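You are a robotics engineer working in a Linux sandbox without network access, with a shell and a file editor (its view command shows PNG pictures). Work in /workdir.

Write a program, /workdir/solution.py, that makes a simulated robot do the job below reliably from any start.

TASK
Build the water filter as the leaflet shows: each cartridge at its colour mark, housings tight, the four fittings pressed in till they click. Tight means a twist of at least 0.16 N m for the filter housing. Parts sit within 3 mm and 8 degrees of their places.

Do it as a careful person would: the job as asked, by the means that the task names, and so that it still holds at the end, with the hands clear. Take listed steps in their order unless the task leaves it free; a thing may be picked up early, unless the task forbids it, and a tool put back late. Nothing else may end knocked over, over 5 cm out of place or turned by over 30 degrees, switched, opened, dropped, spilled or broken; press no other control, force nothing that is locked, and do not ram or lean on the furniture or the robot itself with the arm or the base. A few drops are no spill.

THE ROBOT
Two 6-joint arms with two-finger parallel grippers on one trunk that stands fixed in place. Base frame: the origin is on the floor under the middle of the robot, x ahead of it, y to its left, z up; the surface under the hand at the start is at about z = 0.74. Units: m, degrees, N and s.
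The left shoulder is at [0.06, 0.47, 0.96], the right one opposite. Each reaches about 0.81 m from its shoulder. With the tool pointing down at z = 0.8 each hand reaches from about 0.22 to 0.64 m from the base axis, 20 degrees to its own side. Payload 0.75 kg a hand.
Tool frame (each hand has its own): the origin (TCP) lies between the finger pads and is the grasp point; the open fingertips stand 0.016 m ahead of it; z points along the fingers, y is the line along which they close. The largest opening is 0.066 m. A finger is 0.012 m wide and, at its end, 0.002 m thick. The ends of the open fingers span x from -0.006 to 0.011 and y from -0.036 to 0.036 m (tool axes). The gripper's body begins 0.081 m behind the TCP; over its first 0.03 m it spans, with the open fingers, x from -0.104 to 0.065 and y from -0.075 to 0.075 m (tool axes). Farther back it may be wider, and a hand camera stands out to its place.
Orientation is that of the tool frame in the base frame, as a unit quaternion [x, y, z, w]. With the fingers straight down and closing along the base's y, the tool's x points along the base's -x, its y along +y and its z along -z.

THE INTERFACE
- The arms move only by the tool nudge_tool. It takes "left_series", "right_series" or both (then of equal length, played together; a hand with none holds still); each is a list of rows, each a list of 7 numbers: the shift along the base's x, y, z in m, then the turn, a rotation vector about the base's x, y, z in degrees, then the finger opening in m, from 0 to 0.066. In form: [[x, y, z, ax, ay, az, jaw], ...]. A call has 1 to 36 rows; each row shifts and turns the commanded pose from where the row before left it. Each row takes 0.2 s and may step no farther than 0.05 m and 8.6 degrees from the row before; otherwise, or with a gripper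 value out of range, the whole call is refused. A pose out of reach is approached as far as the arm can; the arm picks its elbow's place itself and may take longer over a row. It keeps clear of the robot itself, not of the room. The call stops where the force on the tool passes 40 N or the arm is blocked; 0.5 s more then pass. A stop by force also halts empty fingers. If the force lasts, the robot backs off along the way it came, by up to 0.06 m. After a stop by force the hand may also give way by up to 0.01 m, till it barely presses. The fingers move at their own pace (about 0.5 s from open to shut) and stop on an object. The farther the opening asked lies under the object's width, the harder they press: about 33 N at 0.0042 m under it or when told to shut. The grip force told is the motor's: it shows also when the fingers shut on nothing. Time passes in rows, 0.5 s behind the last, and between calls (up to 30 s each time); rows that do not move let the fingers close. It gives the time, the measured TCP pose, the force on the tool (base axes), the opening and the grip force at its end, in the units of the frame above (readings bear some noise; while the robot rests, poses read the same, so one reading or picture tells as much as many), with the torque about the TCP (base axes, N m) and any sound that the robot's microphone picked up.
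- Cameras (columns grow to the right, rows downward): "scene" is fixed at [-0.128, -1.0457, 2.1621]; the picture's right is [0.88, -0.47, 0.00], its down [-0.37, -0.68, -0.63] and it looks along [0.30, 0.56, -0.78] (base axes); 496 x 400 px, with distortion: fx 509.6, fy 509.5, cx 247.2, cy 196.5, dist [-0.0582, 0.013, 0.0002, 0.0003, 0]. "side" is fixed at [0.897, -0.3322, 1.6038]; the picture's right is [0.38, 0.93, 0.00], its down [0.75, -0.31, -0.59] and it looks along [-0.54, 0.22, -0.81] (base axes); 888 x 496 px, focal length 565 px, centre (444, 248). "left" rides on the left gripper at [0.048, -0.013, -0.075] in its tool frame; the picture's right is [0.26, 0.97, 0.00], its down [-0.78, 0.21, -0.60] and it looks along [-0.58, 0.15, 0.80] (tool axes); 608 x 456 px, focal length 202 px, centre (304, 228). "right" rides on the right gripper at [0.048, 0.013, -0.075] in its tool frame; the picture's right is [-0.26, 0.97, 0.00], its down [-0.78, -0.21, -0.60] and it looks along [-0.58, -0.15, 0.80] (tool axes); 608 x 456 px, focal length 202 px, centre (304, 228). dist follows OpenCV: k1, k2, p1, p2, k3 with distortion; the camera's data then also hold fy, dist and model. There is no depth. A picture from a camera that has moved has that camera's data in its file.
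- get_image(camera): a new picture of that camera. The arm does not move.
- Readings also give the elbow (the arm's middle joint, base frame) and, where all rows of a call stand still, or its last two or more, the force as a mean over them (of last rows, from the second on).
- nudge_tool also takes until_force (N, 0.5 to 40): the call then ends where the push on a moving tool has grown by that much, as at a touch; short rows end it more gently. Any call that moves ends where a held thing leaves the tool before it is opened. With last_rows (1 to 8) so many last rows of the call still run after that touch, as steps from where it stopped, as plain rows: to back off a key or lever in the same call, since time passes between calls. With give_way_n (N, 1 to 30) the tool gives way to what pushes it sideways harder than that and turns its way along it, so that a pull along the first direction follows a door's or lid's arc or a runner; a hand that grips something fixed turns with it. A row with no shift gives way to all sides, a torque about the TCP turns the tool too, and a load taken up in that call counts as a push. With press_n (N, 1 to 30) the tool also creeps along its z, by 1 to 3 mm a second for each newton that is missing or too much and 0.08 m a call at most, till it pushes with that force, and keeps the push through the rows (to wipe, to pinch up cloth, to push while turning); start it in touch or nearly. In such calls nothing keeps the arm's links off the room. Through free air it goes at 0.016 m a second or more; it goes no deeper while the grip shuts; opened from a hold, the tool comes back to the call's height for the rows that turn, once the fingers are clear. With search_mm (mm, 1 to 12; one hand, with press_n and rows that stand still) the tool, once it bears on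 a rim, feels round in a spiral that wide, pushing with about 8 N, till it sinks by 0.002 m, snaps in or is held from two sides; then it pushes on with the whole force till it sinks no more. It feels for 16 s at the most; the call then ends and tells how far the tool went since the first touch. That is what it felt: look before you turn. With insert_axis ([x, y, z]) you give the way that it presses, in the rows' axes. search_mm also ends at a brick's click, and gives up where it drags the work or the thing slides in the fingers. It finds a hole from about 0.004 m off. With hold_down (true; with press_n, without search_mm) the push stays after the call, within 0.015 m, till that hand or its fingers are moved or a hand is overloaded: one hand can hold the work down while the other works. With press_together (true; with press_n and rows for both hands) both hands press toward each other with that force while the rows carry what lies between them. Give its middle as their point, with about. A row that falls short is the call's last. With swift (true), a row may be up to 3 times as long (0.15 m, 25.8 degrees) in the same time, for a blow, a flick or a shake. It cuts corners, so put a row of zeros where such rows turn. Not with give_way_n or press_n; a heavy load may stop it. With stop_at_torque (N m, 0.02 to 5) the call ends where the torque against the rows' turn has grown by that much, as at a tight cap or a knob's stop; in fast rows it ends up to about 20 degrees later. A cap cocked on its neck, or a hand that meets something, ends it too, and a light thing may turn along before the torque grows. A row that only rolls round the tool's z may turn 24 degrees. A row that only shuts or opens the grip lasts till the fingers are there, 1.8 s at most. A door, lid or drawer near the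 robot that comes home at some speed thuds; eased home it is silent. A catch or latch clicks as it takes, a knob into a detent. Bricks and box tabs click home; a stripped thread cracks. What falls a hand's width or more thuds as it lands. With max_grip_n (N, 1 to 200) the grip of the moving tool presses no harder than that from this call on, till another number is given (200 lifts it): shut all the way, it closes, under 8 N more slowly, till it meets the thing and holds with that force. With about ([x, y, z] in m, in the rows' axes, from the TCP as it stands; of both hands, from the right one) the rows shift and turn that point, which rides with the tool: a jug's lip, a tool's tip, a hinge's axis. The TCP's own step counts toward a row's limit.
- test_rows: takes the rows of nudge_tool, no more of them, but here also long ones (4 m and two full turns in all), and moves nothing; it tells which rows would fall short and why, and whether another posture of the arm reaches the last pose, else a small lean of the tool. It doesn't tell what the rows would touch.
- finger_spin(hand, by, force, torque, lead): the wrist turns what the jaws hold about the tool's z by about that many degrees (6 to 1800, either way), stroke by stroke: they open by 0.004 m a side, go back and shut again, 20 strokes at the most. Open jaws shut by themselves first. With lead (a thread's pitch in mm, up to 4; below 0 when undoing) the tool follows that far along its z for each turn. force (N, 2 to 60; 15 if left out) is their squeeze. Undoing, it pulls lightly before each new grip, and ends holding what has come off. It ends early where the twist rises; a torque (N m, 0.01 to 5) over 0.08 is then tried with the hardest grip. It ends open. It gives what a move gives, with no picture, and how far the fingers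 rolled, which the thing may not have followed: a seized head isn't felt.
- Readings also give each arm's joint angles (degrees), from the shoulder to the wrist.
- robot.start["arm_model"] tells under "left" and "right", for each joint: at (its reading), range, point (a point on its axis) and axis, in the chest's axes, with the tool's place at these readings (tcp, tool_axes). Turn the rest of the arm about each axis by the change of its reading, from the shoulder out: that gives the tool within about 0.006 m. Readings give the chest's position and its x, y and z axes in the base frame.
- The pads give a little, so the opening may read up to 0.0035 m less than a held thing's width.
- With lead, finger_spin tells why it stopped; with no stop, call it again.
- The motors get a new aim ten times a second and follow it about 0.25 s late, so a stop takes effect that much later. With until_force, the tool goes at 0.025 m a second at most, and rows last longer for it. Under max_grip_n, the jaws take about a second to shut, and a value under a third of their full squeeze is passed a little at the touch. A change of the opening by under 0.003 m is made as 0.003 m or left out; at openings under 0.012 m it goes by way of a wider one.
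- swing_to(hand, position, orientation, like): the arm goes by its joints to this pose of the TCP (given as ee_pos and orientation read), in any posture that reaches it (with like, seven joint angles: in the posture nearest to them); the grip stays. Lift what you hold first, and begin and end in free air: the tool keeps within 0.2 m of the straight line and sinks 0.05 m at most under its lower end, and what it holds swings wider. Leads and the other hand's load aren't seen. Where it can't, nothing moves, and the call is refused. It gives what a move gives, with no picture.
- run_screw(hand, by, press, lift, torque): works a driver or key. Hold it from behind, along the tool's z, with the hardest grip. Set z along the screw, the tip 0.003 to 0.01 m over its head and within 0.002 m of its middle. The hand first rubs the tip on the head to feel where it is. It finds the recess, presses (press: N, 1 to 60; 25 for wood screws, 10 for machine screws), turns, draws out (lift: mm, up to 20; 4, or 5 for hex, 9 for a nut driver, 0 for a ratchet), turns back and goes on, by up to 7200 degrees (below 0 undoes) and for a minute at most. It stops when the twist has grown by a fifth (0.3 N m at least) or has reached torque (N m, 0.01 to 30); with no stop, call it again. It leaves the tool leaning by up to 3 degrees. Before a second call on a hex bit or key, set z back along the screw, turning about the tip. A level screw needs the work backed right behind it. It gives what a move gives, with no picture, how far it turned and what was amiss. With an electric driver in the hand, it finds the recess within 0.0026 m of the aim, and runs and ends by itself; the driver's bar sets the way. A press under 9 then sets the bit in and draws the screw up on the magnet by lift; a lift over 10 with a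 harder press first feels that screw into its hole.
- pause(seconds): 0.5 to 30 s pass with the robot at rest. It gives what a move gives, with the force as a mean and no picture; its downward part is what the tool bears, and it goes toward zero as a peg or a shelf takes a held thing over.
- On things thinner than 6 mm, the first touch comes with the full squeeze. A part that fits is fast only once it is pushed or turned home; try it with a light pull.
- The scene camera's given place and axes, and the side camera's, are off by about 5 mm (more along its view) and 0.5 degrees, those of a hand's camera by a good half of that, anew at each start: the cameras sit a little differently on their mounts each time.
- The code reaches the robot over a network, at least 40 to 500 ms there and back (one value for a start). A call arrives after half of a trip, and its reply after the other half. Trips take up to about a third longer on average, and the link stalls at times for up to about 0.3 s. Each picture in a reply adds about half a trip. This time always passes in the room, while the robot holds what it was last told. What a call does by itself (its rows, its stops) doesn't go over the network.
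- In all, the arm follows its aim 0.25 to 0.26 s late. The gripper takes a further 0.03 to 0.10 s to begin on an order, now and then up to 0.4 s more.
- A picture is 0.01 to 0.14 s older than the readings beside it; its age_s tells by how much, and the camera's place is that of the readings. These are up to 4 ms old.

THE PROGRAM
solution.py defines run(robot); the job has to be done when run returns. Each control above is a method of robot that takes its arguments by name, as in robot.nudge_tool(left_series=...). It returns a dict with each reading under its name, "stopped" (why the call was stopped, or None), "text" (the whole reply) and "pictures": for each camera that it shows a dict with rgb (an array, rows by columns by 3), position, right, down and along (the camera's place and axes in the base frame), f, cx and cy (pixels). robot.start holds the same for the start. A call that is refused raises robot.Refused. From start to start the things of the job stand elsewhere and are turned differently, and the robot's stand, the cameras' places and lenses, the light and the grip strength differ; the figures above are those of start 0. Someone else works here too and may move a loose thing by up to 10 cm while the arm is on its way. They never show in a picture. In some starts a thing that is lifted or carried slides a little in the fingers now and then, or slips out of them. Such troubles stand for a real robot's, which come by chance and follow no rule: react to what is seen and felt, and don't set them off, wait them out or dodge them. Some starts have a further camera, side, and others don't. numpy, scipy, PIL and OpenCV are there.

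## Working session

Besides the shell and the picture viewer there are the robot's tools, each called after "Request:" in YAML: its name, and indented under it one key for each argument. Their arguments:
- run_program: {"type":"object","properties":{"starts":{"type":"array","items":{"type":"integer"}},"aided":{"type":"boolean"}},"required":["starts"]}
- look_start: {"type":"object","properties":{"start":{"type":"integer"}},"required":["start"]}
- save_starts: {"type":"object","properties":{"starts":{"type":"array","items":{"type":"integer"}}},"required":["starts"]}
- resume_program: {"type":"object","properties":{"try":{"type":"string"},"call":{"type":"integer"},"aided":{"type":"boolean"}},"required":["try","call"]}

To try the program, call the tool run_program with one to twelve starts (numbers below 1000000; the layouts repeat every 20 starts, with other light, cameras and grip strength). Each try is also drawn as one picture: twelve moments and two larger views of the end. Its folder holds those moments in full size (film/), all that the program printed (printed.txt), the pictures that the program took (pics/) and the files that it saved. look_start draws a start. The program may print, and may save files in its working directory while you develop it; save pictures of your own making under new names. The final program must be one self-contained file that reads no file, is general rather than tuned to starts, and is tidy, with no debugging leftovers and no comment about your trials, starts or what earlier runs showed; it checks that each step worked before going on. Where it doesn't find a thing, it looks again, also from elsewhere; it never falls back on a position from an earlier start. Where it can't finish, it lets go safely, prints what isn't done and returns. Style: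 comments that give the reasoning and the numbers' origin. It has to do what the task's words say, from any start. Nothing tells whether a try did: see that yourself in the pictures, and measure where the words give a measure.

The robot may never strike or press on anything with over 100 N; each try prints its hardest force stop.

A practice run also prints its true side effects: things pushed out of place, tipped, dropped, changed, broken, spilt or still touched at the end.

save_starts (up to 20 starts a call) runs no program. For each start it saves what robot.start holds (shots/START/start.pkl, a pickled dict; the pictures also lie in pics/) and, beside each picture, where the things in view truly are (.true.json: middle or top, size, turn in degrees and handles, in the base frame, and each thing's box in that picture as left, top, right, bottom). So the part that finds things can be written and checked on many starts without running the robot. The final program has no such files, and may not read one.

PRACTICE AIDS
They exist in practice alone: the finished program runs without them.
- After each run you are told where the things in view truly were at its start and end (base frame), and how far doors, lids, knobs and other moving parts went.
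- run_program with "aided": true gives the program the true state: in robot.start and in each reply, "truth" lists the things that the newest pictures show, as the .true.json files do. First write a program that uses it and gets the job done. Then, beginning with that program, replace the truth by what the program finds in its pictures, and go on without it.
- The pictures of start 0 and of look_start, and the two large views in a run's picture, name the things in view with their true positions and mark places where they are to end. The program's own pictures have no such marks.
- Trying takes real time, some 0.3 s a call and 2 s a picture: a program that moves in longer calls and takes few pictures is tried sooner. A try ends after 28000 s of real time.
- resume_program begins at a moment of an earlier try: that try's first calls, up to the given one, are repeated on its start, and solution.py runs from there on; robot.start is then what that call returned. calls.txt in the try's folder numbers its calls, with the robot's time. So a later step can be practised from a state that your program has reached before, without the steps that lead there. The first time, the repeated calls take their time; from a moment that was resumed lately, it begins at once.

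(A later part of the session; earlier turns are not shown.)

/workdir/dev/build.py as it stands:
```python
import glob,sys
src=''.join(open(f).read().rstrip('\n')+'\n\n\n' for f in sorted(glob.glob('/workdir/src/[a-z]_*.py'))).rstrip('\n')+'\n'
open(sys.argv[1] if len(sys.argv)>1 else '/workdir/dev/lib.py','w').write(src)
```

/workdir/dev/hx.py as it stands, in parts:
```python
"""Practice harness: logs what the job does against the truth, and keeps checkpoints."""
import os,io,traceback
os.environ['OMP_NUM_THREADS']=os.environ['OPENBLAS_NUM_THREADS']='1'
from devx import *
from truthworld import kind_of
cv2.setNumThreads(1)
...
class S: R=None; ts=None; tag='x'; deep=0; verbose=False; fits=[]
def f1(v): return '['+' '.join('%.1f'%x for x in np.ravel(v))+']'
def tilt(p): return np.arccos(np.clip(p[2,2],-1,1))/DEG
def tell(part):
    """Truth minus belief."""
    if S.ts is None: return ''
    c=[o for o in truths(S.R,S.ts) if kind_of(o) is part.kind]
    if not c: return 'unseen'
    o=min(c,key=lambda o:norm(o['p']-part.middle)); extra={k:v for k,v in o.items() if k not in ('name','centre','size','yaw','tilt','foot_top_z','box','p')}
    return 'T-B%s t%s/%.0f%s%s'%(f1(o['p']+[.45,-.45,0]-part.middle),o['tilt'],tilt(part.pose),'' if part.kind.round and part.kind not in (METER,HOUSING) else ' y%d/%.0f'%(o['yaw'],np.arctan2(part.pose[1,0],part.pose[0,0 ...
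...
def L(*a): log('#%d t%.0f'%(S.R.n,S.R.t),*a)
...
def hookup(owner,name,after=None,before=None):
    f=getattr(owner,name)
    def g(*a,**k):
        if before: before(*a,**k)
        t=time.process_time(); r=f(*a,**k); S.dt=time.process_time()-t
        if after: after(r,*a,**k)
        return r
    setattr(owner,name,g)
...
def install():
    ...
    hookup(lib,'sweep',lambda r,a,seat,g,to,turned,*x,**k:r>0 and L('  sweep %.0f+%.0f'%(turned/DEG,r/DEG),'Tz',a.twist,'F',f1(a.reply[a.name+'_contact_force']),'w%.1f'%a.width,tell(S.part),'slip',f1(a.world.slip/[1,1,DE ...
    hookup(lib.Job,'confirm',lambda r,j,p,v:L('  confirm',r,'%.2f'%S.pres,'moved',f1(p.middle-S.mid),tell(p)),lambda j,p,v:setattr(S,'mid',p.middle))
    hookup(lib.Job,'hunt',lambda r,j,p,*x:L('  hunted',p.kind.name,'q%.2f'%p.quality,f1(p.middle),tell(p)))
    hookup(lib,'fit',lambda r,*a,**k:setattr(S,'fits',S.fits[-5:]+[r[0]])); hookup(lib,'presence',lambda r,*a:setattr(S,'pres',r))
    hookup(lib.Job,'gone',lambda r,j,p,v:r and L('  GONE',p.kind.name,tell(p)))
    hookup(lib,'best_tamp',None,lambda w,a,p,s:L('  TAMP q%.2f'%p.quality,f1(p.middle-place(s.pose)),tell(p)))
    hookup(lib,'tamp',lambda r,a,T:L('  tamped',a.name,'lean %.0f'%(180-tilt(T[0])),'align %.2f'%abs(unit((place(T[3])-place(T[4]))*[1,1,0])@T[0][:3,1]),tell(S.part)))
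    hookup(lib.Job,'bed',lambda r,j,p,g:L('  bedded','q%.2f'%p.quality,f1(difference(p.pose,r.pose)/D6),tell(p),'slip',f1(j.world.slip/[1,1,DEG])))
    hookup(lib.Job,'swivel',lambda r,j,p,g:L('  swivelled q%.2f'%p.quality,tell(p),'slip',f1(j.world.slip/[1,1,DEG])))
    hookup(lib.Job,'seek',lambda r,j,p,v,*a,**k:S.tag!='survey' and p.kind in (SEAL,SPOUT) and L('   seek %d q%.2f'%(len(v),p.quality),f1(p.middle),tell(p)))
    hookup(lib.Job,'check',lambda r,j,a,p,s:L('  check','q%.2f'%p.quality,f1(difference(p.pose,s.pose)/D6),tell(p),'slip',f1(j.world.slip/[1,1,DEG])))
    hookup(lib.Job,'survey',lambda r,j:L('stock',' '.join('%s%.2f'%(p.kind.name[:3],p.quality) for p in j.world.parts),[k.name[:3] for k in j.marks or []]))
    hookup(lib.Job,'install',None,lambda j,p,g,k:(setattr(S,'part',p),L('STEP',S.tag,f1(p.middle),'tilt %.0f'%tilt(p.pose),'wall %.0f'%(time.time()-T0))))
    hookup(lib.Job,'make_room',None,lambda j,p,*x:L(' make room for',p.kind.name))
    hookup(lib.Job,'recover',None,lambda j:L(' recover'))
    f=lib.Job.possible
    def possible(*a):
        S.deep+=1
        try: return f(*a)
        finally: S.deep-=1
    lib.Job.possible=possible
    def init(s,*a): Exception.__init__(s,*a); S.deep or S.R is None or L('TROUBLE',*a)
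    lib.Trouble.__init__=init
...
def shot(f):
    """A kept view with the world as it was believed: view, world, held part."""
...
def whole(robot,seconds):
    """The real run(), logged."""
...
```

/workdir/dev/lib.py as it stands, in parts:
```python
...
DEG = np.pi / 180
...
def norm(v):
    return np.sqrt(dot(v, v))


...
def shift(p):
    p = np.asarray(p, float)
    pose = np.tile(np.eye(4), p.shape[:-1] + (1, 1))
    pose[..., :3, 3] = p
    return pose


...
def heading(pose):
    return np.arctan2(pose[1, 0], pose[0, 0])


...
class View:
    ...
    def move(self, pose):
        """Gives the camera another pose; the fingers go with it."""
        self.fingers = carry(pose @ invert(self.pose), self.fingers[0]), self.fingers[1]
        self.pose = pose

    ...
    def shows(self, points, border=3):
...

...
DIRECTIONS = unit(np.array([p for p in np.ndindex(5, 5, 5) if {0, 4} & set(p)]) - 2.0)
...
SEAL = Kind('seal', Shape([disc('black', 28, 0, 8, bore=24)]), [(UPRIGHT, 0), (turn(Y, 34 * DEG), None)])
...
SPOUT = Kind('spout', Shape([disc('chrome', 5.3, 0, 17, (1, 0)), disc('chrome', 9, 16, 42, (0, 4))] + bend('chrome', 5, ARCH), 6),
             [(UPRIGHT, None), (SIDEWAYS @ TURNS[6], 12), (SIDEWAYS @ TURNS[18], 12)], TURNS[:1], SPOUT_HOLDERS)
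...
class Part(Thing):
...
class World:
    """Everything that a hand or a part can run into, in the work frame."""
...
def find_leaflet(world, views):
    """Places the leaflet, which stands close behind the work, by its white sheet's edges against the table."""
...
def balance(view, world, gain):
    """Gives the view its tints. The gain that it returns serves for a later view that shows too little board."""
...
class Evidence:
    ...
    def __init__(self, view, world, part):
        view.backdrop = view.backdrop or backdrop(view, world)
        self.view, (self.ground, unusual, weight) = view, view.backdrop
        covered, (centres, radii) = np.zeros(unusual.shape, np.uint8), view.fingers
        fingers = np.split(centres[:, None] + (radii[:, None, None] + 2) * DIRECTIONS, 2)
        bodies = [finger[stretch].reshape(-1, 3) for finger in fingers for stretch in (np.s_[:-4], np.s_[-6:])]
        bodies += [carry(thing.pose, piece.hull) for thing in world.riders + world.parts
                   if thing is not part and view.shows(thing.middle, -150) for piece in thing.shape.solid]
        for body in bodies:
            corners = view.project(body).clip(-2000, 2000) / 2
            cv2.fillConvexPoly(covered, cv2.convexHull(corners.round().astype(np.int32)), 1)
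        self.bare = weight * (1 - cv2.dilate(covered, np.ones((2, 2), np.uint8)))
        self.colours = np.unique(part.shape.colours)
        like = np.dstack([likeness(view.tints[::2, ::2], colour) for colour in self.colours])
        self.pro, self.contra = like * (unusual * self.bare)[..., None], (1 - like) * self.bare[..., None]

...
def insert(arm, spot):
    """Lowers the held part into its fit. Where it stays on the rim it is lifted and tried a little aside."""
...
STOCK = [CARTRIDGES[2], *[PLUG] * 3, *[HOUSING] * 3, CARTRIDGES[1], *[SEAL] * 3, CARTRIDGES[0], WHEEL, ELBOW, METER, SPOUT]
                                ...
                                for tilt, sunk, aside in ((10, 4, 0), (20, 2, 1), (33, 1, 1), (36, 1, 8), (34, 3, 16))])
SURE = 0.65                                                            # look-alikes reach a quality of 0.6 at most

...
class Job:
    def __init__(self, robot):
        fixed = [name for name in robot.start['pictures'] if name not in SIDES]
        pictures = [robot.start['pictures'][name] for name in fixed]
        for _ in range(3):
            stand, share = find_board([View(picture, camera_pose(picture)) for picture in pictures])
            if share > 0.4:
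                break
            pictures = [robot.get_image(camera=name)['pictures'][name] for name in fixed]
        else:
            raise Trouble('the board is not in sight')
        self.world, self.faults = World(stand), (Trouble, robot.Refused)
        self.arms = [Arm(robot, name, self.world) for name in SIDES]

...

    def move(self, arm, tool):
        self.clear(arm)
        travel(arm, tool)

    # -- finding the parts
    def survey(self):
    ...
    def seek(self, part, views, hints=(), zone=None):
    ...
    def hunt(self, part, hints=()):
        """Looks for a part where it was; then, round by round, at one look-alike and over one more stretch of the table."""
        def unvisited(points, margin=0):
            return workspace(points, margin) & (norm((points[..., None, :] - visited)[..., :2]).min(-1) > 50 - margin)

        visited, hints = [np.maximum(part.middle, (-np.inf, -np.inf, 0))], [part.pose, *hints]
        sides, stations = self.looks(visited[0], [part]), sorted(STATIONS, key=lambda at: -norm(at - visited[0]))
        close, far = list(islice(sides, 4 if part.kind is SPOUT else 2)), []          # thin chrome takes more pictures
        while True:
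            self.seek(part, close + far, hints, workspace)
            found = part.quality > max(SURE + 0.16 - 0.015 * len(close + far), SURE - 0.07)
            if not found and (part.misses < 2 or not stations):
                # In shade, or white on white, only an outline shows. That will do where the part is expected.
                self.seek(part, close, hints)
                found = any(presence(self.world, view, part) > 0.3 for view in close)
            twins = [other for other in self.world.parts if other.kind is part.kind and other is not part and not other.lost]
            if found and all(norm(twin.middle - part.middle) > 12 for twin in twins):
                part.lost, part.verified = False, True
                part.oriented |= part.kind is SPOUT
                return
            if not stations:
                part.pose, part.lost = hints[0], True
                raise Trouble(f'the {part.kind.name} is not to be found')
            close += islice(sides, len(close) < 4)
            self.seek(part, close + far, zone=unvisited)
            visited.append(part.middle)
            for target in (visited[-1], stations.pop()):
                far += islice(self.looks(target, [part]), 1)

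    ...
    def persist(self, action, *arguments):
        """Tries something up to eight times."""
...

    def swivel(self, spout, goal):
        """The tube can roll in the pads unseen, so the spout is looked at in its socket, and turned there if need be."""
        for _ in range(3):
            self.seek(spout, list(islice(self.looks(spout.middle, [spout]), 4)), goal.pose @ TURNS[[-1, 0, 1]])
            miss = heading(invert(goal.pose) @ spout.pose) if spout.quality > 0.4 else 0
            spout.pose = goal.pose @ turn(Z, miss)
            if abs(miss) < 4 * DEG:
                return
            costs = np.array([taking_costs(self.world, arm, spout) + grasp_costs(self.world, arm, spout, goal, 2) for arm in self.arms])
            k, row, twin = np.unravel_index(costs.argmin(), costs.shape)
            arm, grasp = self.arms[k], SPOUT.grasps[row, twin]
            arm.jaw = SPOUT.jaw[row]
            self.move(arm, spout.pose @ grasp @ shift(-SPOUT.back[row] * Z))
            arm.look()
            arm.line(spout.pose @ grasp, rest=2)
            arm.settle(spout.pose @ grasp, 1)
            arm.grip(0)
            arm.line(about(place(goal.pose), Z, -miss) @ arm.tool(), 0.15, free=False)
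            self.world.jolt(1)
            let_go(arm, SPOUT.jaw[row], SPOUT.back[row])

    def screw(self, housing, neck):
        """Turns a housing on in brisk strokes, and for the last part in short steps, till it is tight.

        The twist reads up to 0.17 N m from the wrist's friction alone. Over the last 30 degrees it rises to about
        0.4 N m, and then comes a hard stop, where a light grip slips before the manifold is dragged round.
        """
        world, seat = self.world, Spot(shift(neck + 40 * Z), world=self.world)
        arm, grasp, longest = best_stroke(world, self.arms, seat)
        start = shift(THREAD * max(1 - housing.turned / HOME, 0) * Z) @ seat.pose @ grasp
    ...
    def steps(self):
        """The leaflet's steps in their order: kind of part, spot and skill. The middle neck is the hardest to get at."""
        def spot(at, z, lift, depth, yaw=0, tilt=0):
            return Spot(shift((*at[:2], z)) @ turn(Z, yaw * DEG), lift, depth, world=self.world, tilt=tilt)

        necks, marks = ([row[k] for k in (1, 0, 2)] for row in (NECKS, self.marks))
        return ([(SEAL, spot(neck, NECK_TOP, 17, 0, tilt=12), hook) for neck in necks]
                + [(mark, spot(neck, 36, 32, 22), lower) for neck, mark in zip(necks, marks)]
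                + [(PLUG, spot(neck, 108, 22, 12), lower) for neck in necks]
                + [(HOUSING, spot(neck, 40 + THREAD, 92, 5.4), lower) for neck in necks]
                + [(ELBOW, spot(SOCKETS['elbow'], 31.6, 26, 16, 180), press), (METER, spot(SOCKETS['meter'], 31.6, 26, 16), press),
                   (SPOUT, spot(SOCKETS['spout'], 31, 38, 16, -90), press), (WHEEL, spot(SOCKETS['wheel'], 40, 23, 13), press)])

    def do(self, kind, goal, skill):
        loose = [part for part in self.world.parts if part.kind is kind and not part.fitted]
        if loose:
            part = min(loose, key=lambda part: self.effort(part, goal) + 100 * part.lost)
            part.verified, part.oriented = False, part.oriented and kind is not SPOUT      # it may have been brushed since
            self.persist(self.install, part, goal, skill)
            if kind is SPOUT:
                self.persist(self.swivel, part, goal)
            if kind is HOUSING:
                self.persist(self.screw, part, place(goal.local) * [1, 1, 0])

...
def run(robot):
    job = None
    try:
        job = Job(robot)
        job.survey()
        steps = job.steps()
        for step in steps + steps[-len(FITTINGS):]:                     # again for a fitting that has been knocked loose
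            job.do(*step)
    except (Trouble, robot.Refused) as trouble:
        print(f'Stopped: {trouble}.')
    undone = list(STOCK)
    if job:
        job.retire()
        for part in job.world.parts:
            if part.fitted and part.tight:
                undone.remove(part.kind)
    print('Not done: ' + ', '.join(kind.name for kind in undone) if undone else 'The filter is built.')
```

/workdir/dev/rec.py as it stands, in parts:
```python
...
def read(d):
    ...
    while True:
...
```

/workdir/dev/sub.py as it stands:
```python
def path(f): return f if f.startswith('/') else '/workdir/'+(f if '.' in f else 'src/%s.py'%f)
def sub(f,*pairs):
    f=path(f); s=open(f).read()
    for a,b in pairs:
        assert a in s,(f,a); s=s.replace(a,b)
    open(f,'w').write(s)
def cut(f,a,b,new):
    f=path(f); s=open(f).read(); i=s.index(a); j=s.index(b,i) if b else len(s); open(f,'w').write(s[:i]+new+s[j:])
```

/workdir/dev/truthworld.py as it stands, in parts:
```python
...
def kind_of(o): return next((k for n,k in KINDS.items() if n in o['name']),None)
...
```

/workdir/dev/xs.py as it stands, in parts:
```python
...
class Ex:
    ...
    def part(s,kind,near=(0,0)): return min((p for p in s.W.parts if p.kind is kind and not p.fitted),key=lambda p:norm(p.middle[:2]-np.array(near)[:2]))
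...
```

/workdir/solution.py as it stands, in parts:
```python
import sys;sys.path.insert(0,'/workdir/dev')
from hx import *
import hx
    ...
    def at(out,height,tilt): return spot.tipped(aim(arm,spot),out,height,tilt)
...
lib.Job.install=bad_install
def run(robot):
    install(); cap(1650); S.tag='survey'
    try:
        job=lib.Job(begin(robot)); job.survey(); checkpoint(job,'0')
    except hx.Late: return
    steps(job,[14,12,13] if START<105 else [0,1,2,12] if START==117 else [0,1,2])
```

```bash
cd /workdir; cat > /tmp/e.py <<'EOF'
import sys; sys.path.insert(0,'/workdir/dev')
from sub import *
sub('g_sight',("(radii[:, None, None] + 2) * DIRECTIONS","(1.25 * radii[:, None, None] + 1.5) * DIRECTIONS"))
cut('i_job','    def swivel(','    def screw(','')
sub('i_job',('''            if kind is SPOUT:
                self.persist(self.swivel, part, goal)
''',''),
('''        """The leaflet's steps in their order: kind of part, spot and skill. The middle neck is the hardest to get at."""
''','''        """The leaflet's steps in their order: kind of part, spot and skill. The middle neck is the hardest to get at.

        The spout's tube rolls by up to 4 degrees to the left in the pads as it is lifted, and is fast once it has clicked.
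        """
'''),("31, 38, 16, -90), press)","31, 38, 16, -92), press)"),
('''            found = part.quality > max(SURE + 0.16 - 0.015 * len(close + far), SURE - 0.07)
''','''            found = (part.quality > max(SURE + 0.16 - 0.015 * len(close + far), SURE - 0.07)
                     and any(view.shows(part.middle) and norm(view.eye - part.middle) < 300 for view in close + far))
'''),
('''        self.world, self.faults = World(stand), (Trouble, robot.Refused)
''','''        self.world, self.deadline = World(stand), robot.start['time'] + TIME_LIMIT
        self.faults = Trouble, robot.Refused, ValueError                # the last: a fit or a choice with nothing to go on
'''),
('''    def move(self, arm, tool):
''','''    def move(self, arm, tool):
        if arm.reply['time'] > self.deadline:
            self.deadline = np.inf                                      # what is left is the safe retreat
            raise TimeoutError('it is taking too long')
'''),
('''SURE = 0.65 ''','''TIME_LIMIT = 3000                                                      # s; about twice what the whole job takes
SURE = 0.65 '''),
("    except (Trouble, robot.Refused) as trouble:\n","    except (Trouble, robot.Refused, ValueError, TimeoutError) as trouble:\n"))
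sub('dev/hx.py',('''    hookup(lib.Job,'swivel',lambda r,j,p,g:L('  swivelled q%.2f'%p.quality,tell(p),'slip',f1(j.world.slip/[1,1,DEG])))
''',''),("S.tag!='survey' and p.kind in (SEAL,SPOUT) and L(","S.tag!='survey' and L("),
("    if S.ts is None: return ''\n","    if S.ts is None: return 'B%s t%.0f y%.0f'%(f1(part.middle),tilt(part.pose),heading(part.pose)/DEG)\n"),
("    hookup(lib.Job,'recover',None,lambda j:L(' recover'))\n","    hookup(lib.Job,'recover',None,lambda j:L(' recover'))\n    def persist(j,action,*a):\n        def told(*b):\n            try: return action(*b)\n            except (ValueError,S.R.Refused): L('TROUBLE',traceback.format_exc()); raise\n        return true_persist(j,told,*a)\n    true_persist=lib.Job.persist; lib.Job.persist=persist\n"))
EOF
python3 /tmp/e.py; python3 dev/build.py; cat > dev/pack.py <<'EOF'
"""pack.py CAP : one self-contained practice file, the program with its logging harness."""
import sys
out='import sys,types\n'
for m in ('lib','devx','truthworld','hx'):
    src=open('/workdir/dev/%s.py'%m).read().replace("sys.path.insert(0,'/workdir/dev')\n",'')
    if m=='lib': src="import os\nos.environ['OMP_NUM_THREADS']=os.environ['OPENBLAS_NUM_THREADS']='1'\n"+src
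    out+='sys.modules[%r]=types.ModuleType(%r); exec(compile(%r,%r,"exec"),sys.modules[%r].__dict__)\n'%(m,m,src,m+'.py',m)
out+="def run(robot):\n    sys.modules['hx'].whole(robot,%s)\n"%sys.argv[1]
open('/workdir/solution.py','w').write(out)
EOF
cat > dev/survtest.py <<'EOF'
"""survtest.py RUN... : the survey's search again on kept views (cropped), against the truth."""
from hx import *
for run in sys.argv[1:]:
    run=run.replace('s','_start'); import hx; hx.W0=None
    F=sorted(glob.glob('/workdir/runs/%s/v_*survey*'%run))[2:18]; V=[]
    for f in F:
        v,W,_=shot(f); v.image=v.image[:416]; v.size=np.array([608,416]); balance(v,W,np.ones(3)); V.append(v)
    T=list({tuple(o['centre']):o for v in V for o in v.things}.values())
    W.parts=[]; find_leaflet(W,V); job=Job.__new__(Job); job.world=W; t=time.process_time()
    for kind in STOCK: W.parts.append(Part(kind,shift(-999*Z))); job.seek(W.parts[-1],V,zone=workspace)
    for p in W.parts:
        if p.quality<.9: job.seek(p,V,[p.pose],workspace)
    print(run,'%.0fs'%(time.process_time()-t),' '.join('%s%.2f%s'%(p.kind.name[:3],p.quality,'' if e<3 else '!%.0f'%e) for p in W.parts for e in [min(norm(o['p']-p.middle) for o in T if kind_of(o) is p.kind)]),flush=True)
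EOF
(python3 dev/survtest.py 034s118 034s111 034s104 034s107 > /tmp/1.txt & python3 dev/survtest.py 034s117 034s115 034s109 034s102 > /tmp/2.txt; wait); cat /tmp/1.txt /tmp/2.txt; for s in 118 111 104 107 117 115 109 102; do grep -h stock runs/034_start$s/log.txt | cut -d' ' -f4-20; done
```

```text
034_start118 43s ora1.43 plu1.35 plu1.09 plu0.93 hou1.15 hou1.01 hou0.99 bla1.11 sea1.18 sea1.07 sea1.02 whi1.25 han1.24 elb1.27 met0.64 spo0.64
034_start111 48s ora1.02 plu1.41 plu1.37 plu1.35 hou0.95 hou0.89 hou0.90 bla1.04 sea1.11 sea0.94 sea0.91 whi1.30 han1.05 elb1.14!4 met0.81 spo0.68
034_start104 41s ora1.45 plu1.34 plu1.26 plu1.13 hou0.98 hou0.98 hou0.94 bla1.15 sea1.02 sea0.99 sea0.83 whi1.22 han1.16 elb1.26 met1.09 spo0.70
034_start107 41s ora1.44 plu1.28 plu0.98 plu0.95 hou0.99 hou0.91 hou0.91 bla1.05 sea0.95 sea0.92 sea0.87 whi1.31 han1.04 elb1.10 met0.96 spo0.63
034_start117 42s ora1.41 plu1.15 plu0.87 plu0.71 hou0.97 hou0.94 hou0.83 bla1.03 sea0.98 sea0.96 sea0.84 whi1.23 han1.17 elb0.56!9 met0.83 spo0.71
034_start115 44s ora1.50 plu1.32 plu1.31 plu0.67 hou1.03 hou0.96 hou0.89 bla1.21 sea1.08 sea1.05 sea0.93 whi1.45 han1.03 elb1.25 met0.64 spo0.69
034_start109 41s ora1.47 plu1.35 plu1.28 plu1.19 hou1.03 hou0.96 hou0.86 bla1.29 sea1.04 sea1.03 sea0.91 whi1.36 han0.80 elb1.39 met1.01 spo0.80
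034_start102 41s ora1.44 plu1.34 plu1.24 plu1.15 hou0.92 hou0.87 hou0.93 bla1.23 sea1.05 sea1.03 sea0.92 whi1.35 han1.09 elb1.27 met1.06 spo0.71
ora1.44 plu1.33 plu1.06 plu1.19 hou1.15 hou1.01 hou0.98 bla1.12 sea1.17 sea1.02 sea1.00 whi1.32 han1.20 elb1.26 met0.59 spo0.91 ['whi',
ora1.01 plu1.40 plu1.36 plu1.34 hou0.88 hou0.94 hou0.92 bla1.11 sea1.09 sea0.93 sea0.92 whi1.26 han1.05 elb1.14 met0.76 spo0.70 ['whi',
ora1.42 plu1.34 plu1.26 plu1.12 hou0.99 hou0.98 hou0.94 bla1.10 sea0.97 sea0.99 sea0.81 whi1.19 han1.14 elb1.27 met1.05 spo0.71 ['whi',
ora1.41 plu1.31 plu0.96 plu0.91 hou0.99 hou0.93 hou0.91 bla1.06 sea1.00 sea0.93 sea0.88 whi1.32 han1.04 elb1.10 met0.99 spo0.78 ['whi',
ora1.41 plu1.15 plu0.83 plu0.72 hou0.97 hou0.91 hou0.79 bla1.04 sea1.02 sea0.97 sea0.86 whi1.26 han1.14 elb0.93 met0.87 spo0.72 ['whi',
ora1.48 plu1.34 plu1.31 plu0.66 hou1.03 hou0.96 hou0.90 bla1.14 sea1.07 sea1.05 sea0.93 whi1.42 han1.07 elb1.25 met0.65 spo0.68 ['whi',
ora1.46 plu1.35 plu1.25 plu1.13 hou1.03 hou0.96 hou0.85 bla1.25 sea1.04 sea0.98 sea0.92 whi1.37 han0.80 elb1.37 met0.97 spo0.80 ['whi',
ora1.44 plu1.36 plu1.24 plu1.12 hou0.93 hou0.87 hou0.90 bla1.24 sea1.06 sea1.01 sea0.92 whi1.31 han1.10 elb1.26 met1.09 spo0.72 ['whi',
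```

```bash
cd /workdir; python3 dev/pack.py 7000; cd /tmp && python3 -c "
import importlib.util as u,time;t=time.time();s=u.spec_from_file_location('solution','/workdir/solution.py');m=u.module_from_spec(s);s.loader.exec_module(m);print(m.run,time.time()-t)"
```

```text
<function run at 0x7f38f06c5080> 1.380192756652832
```

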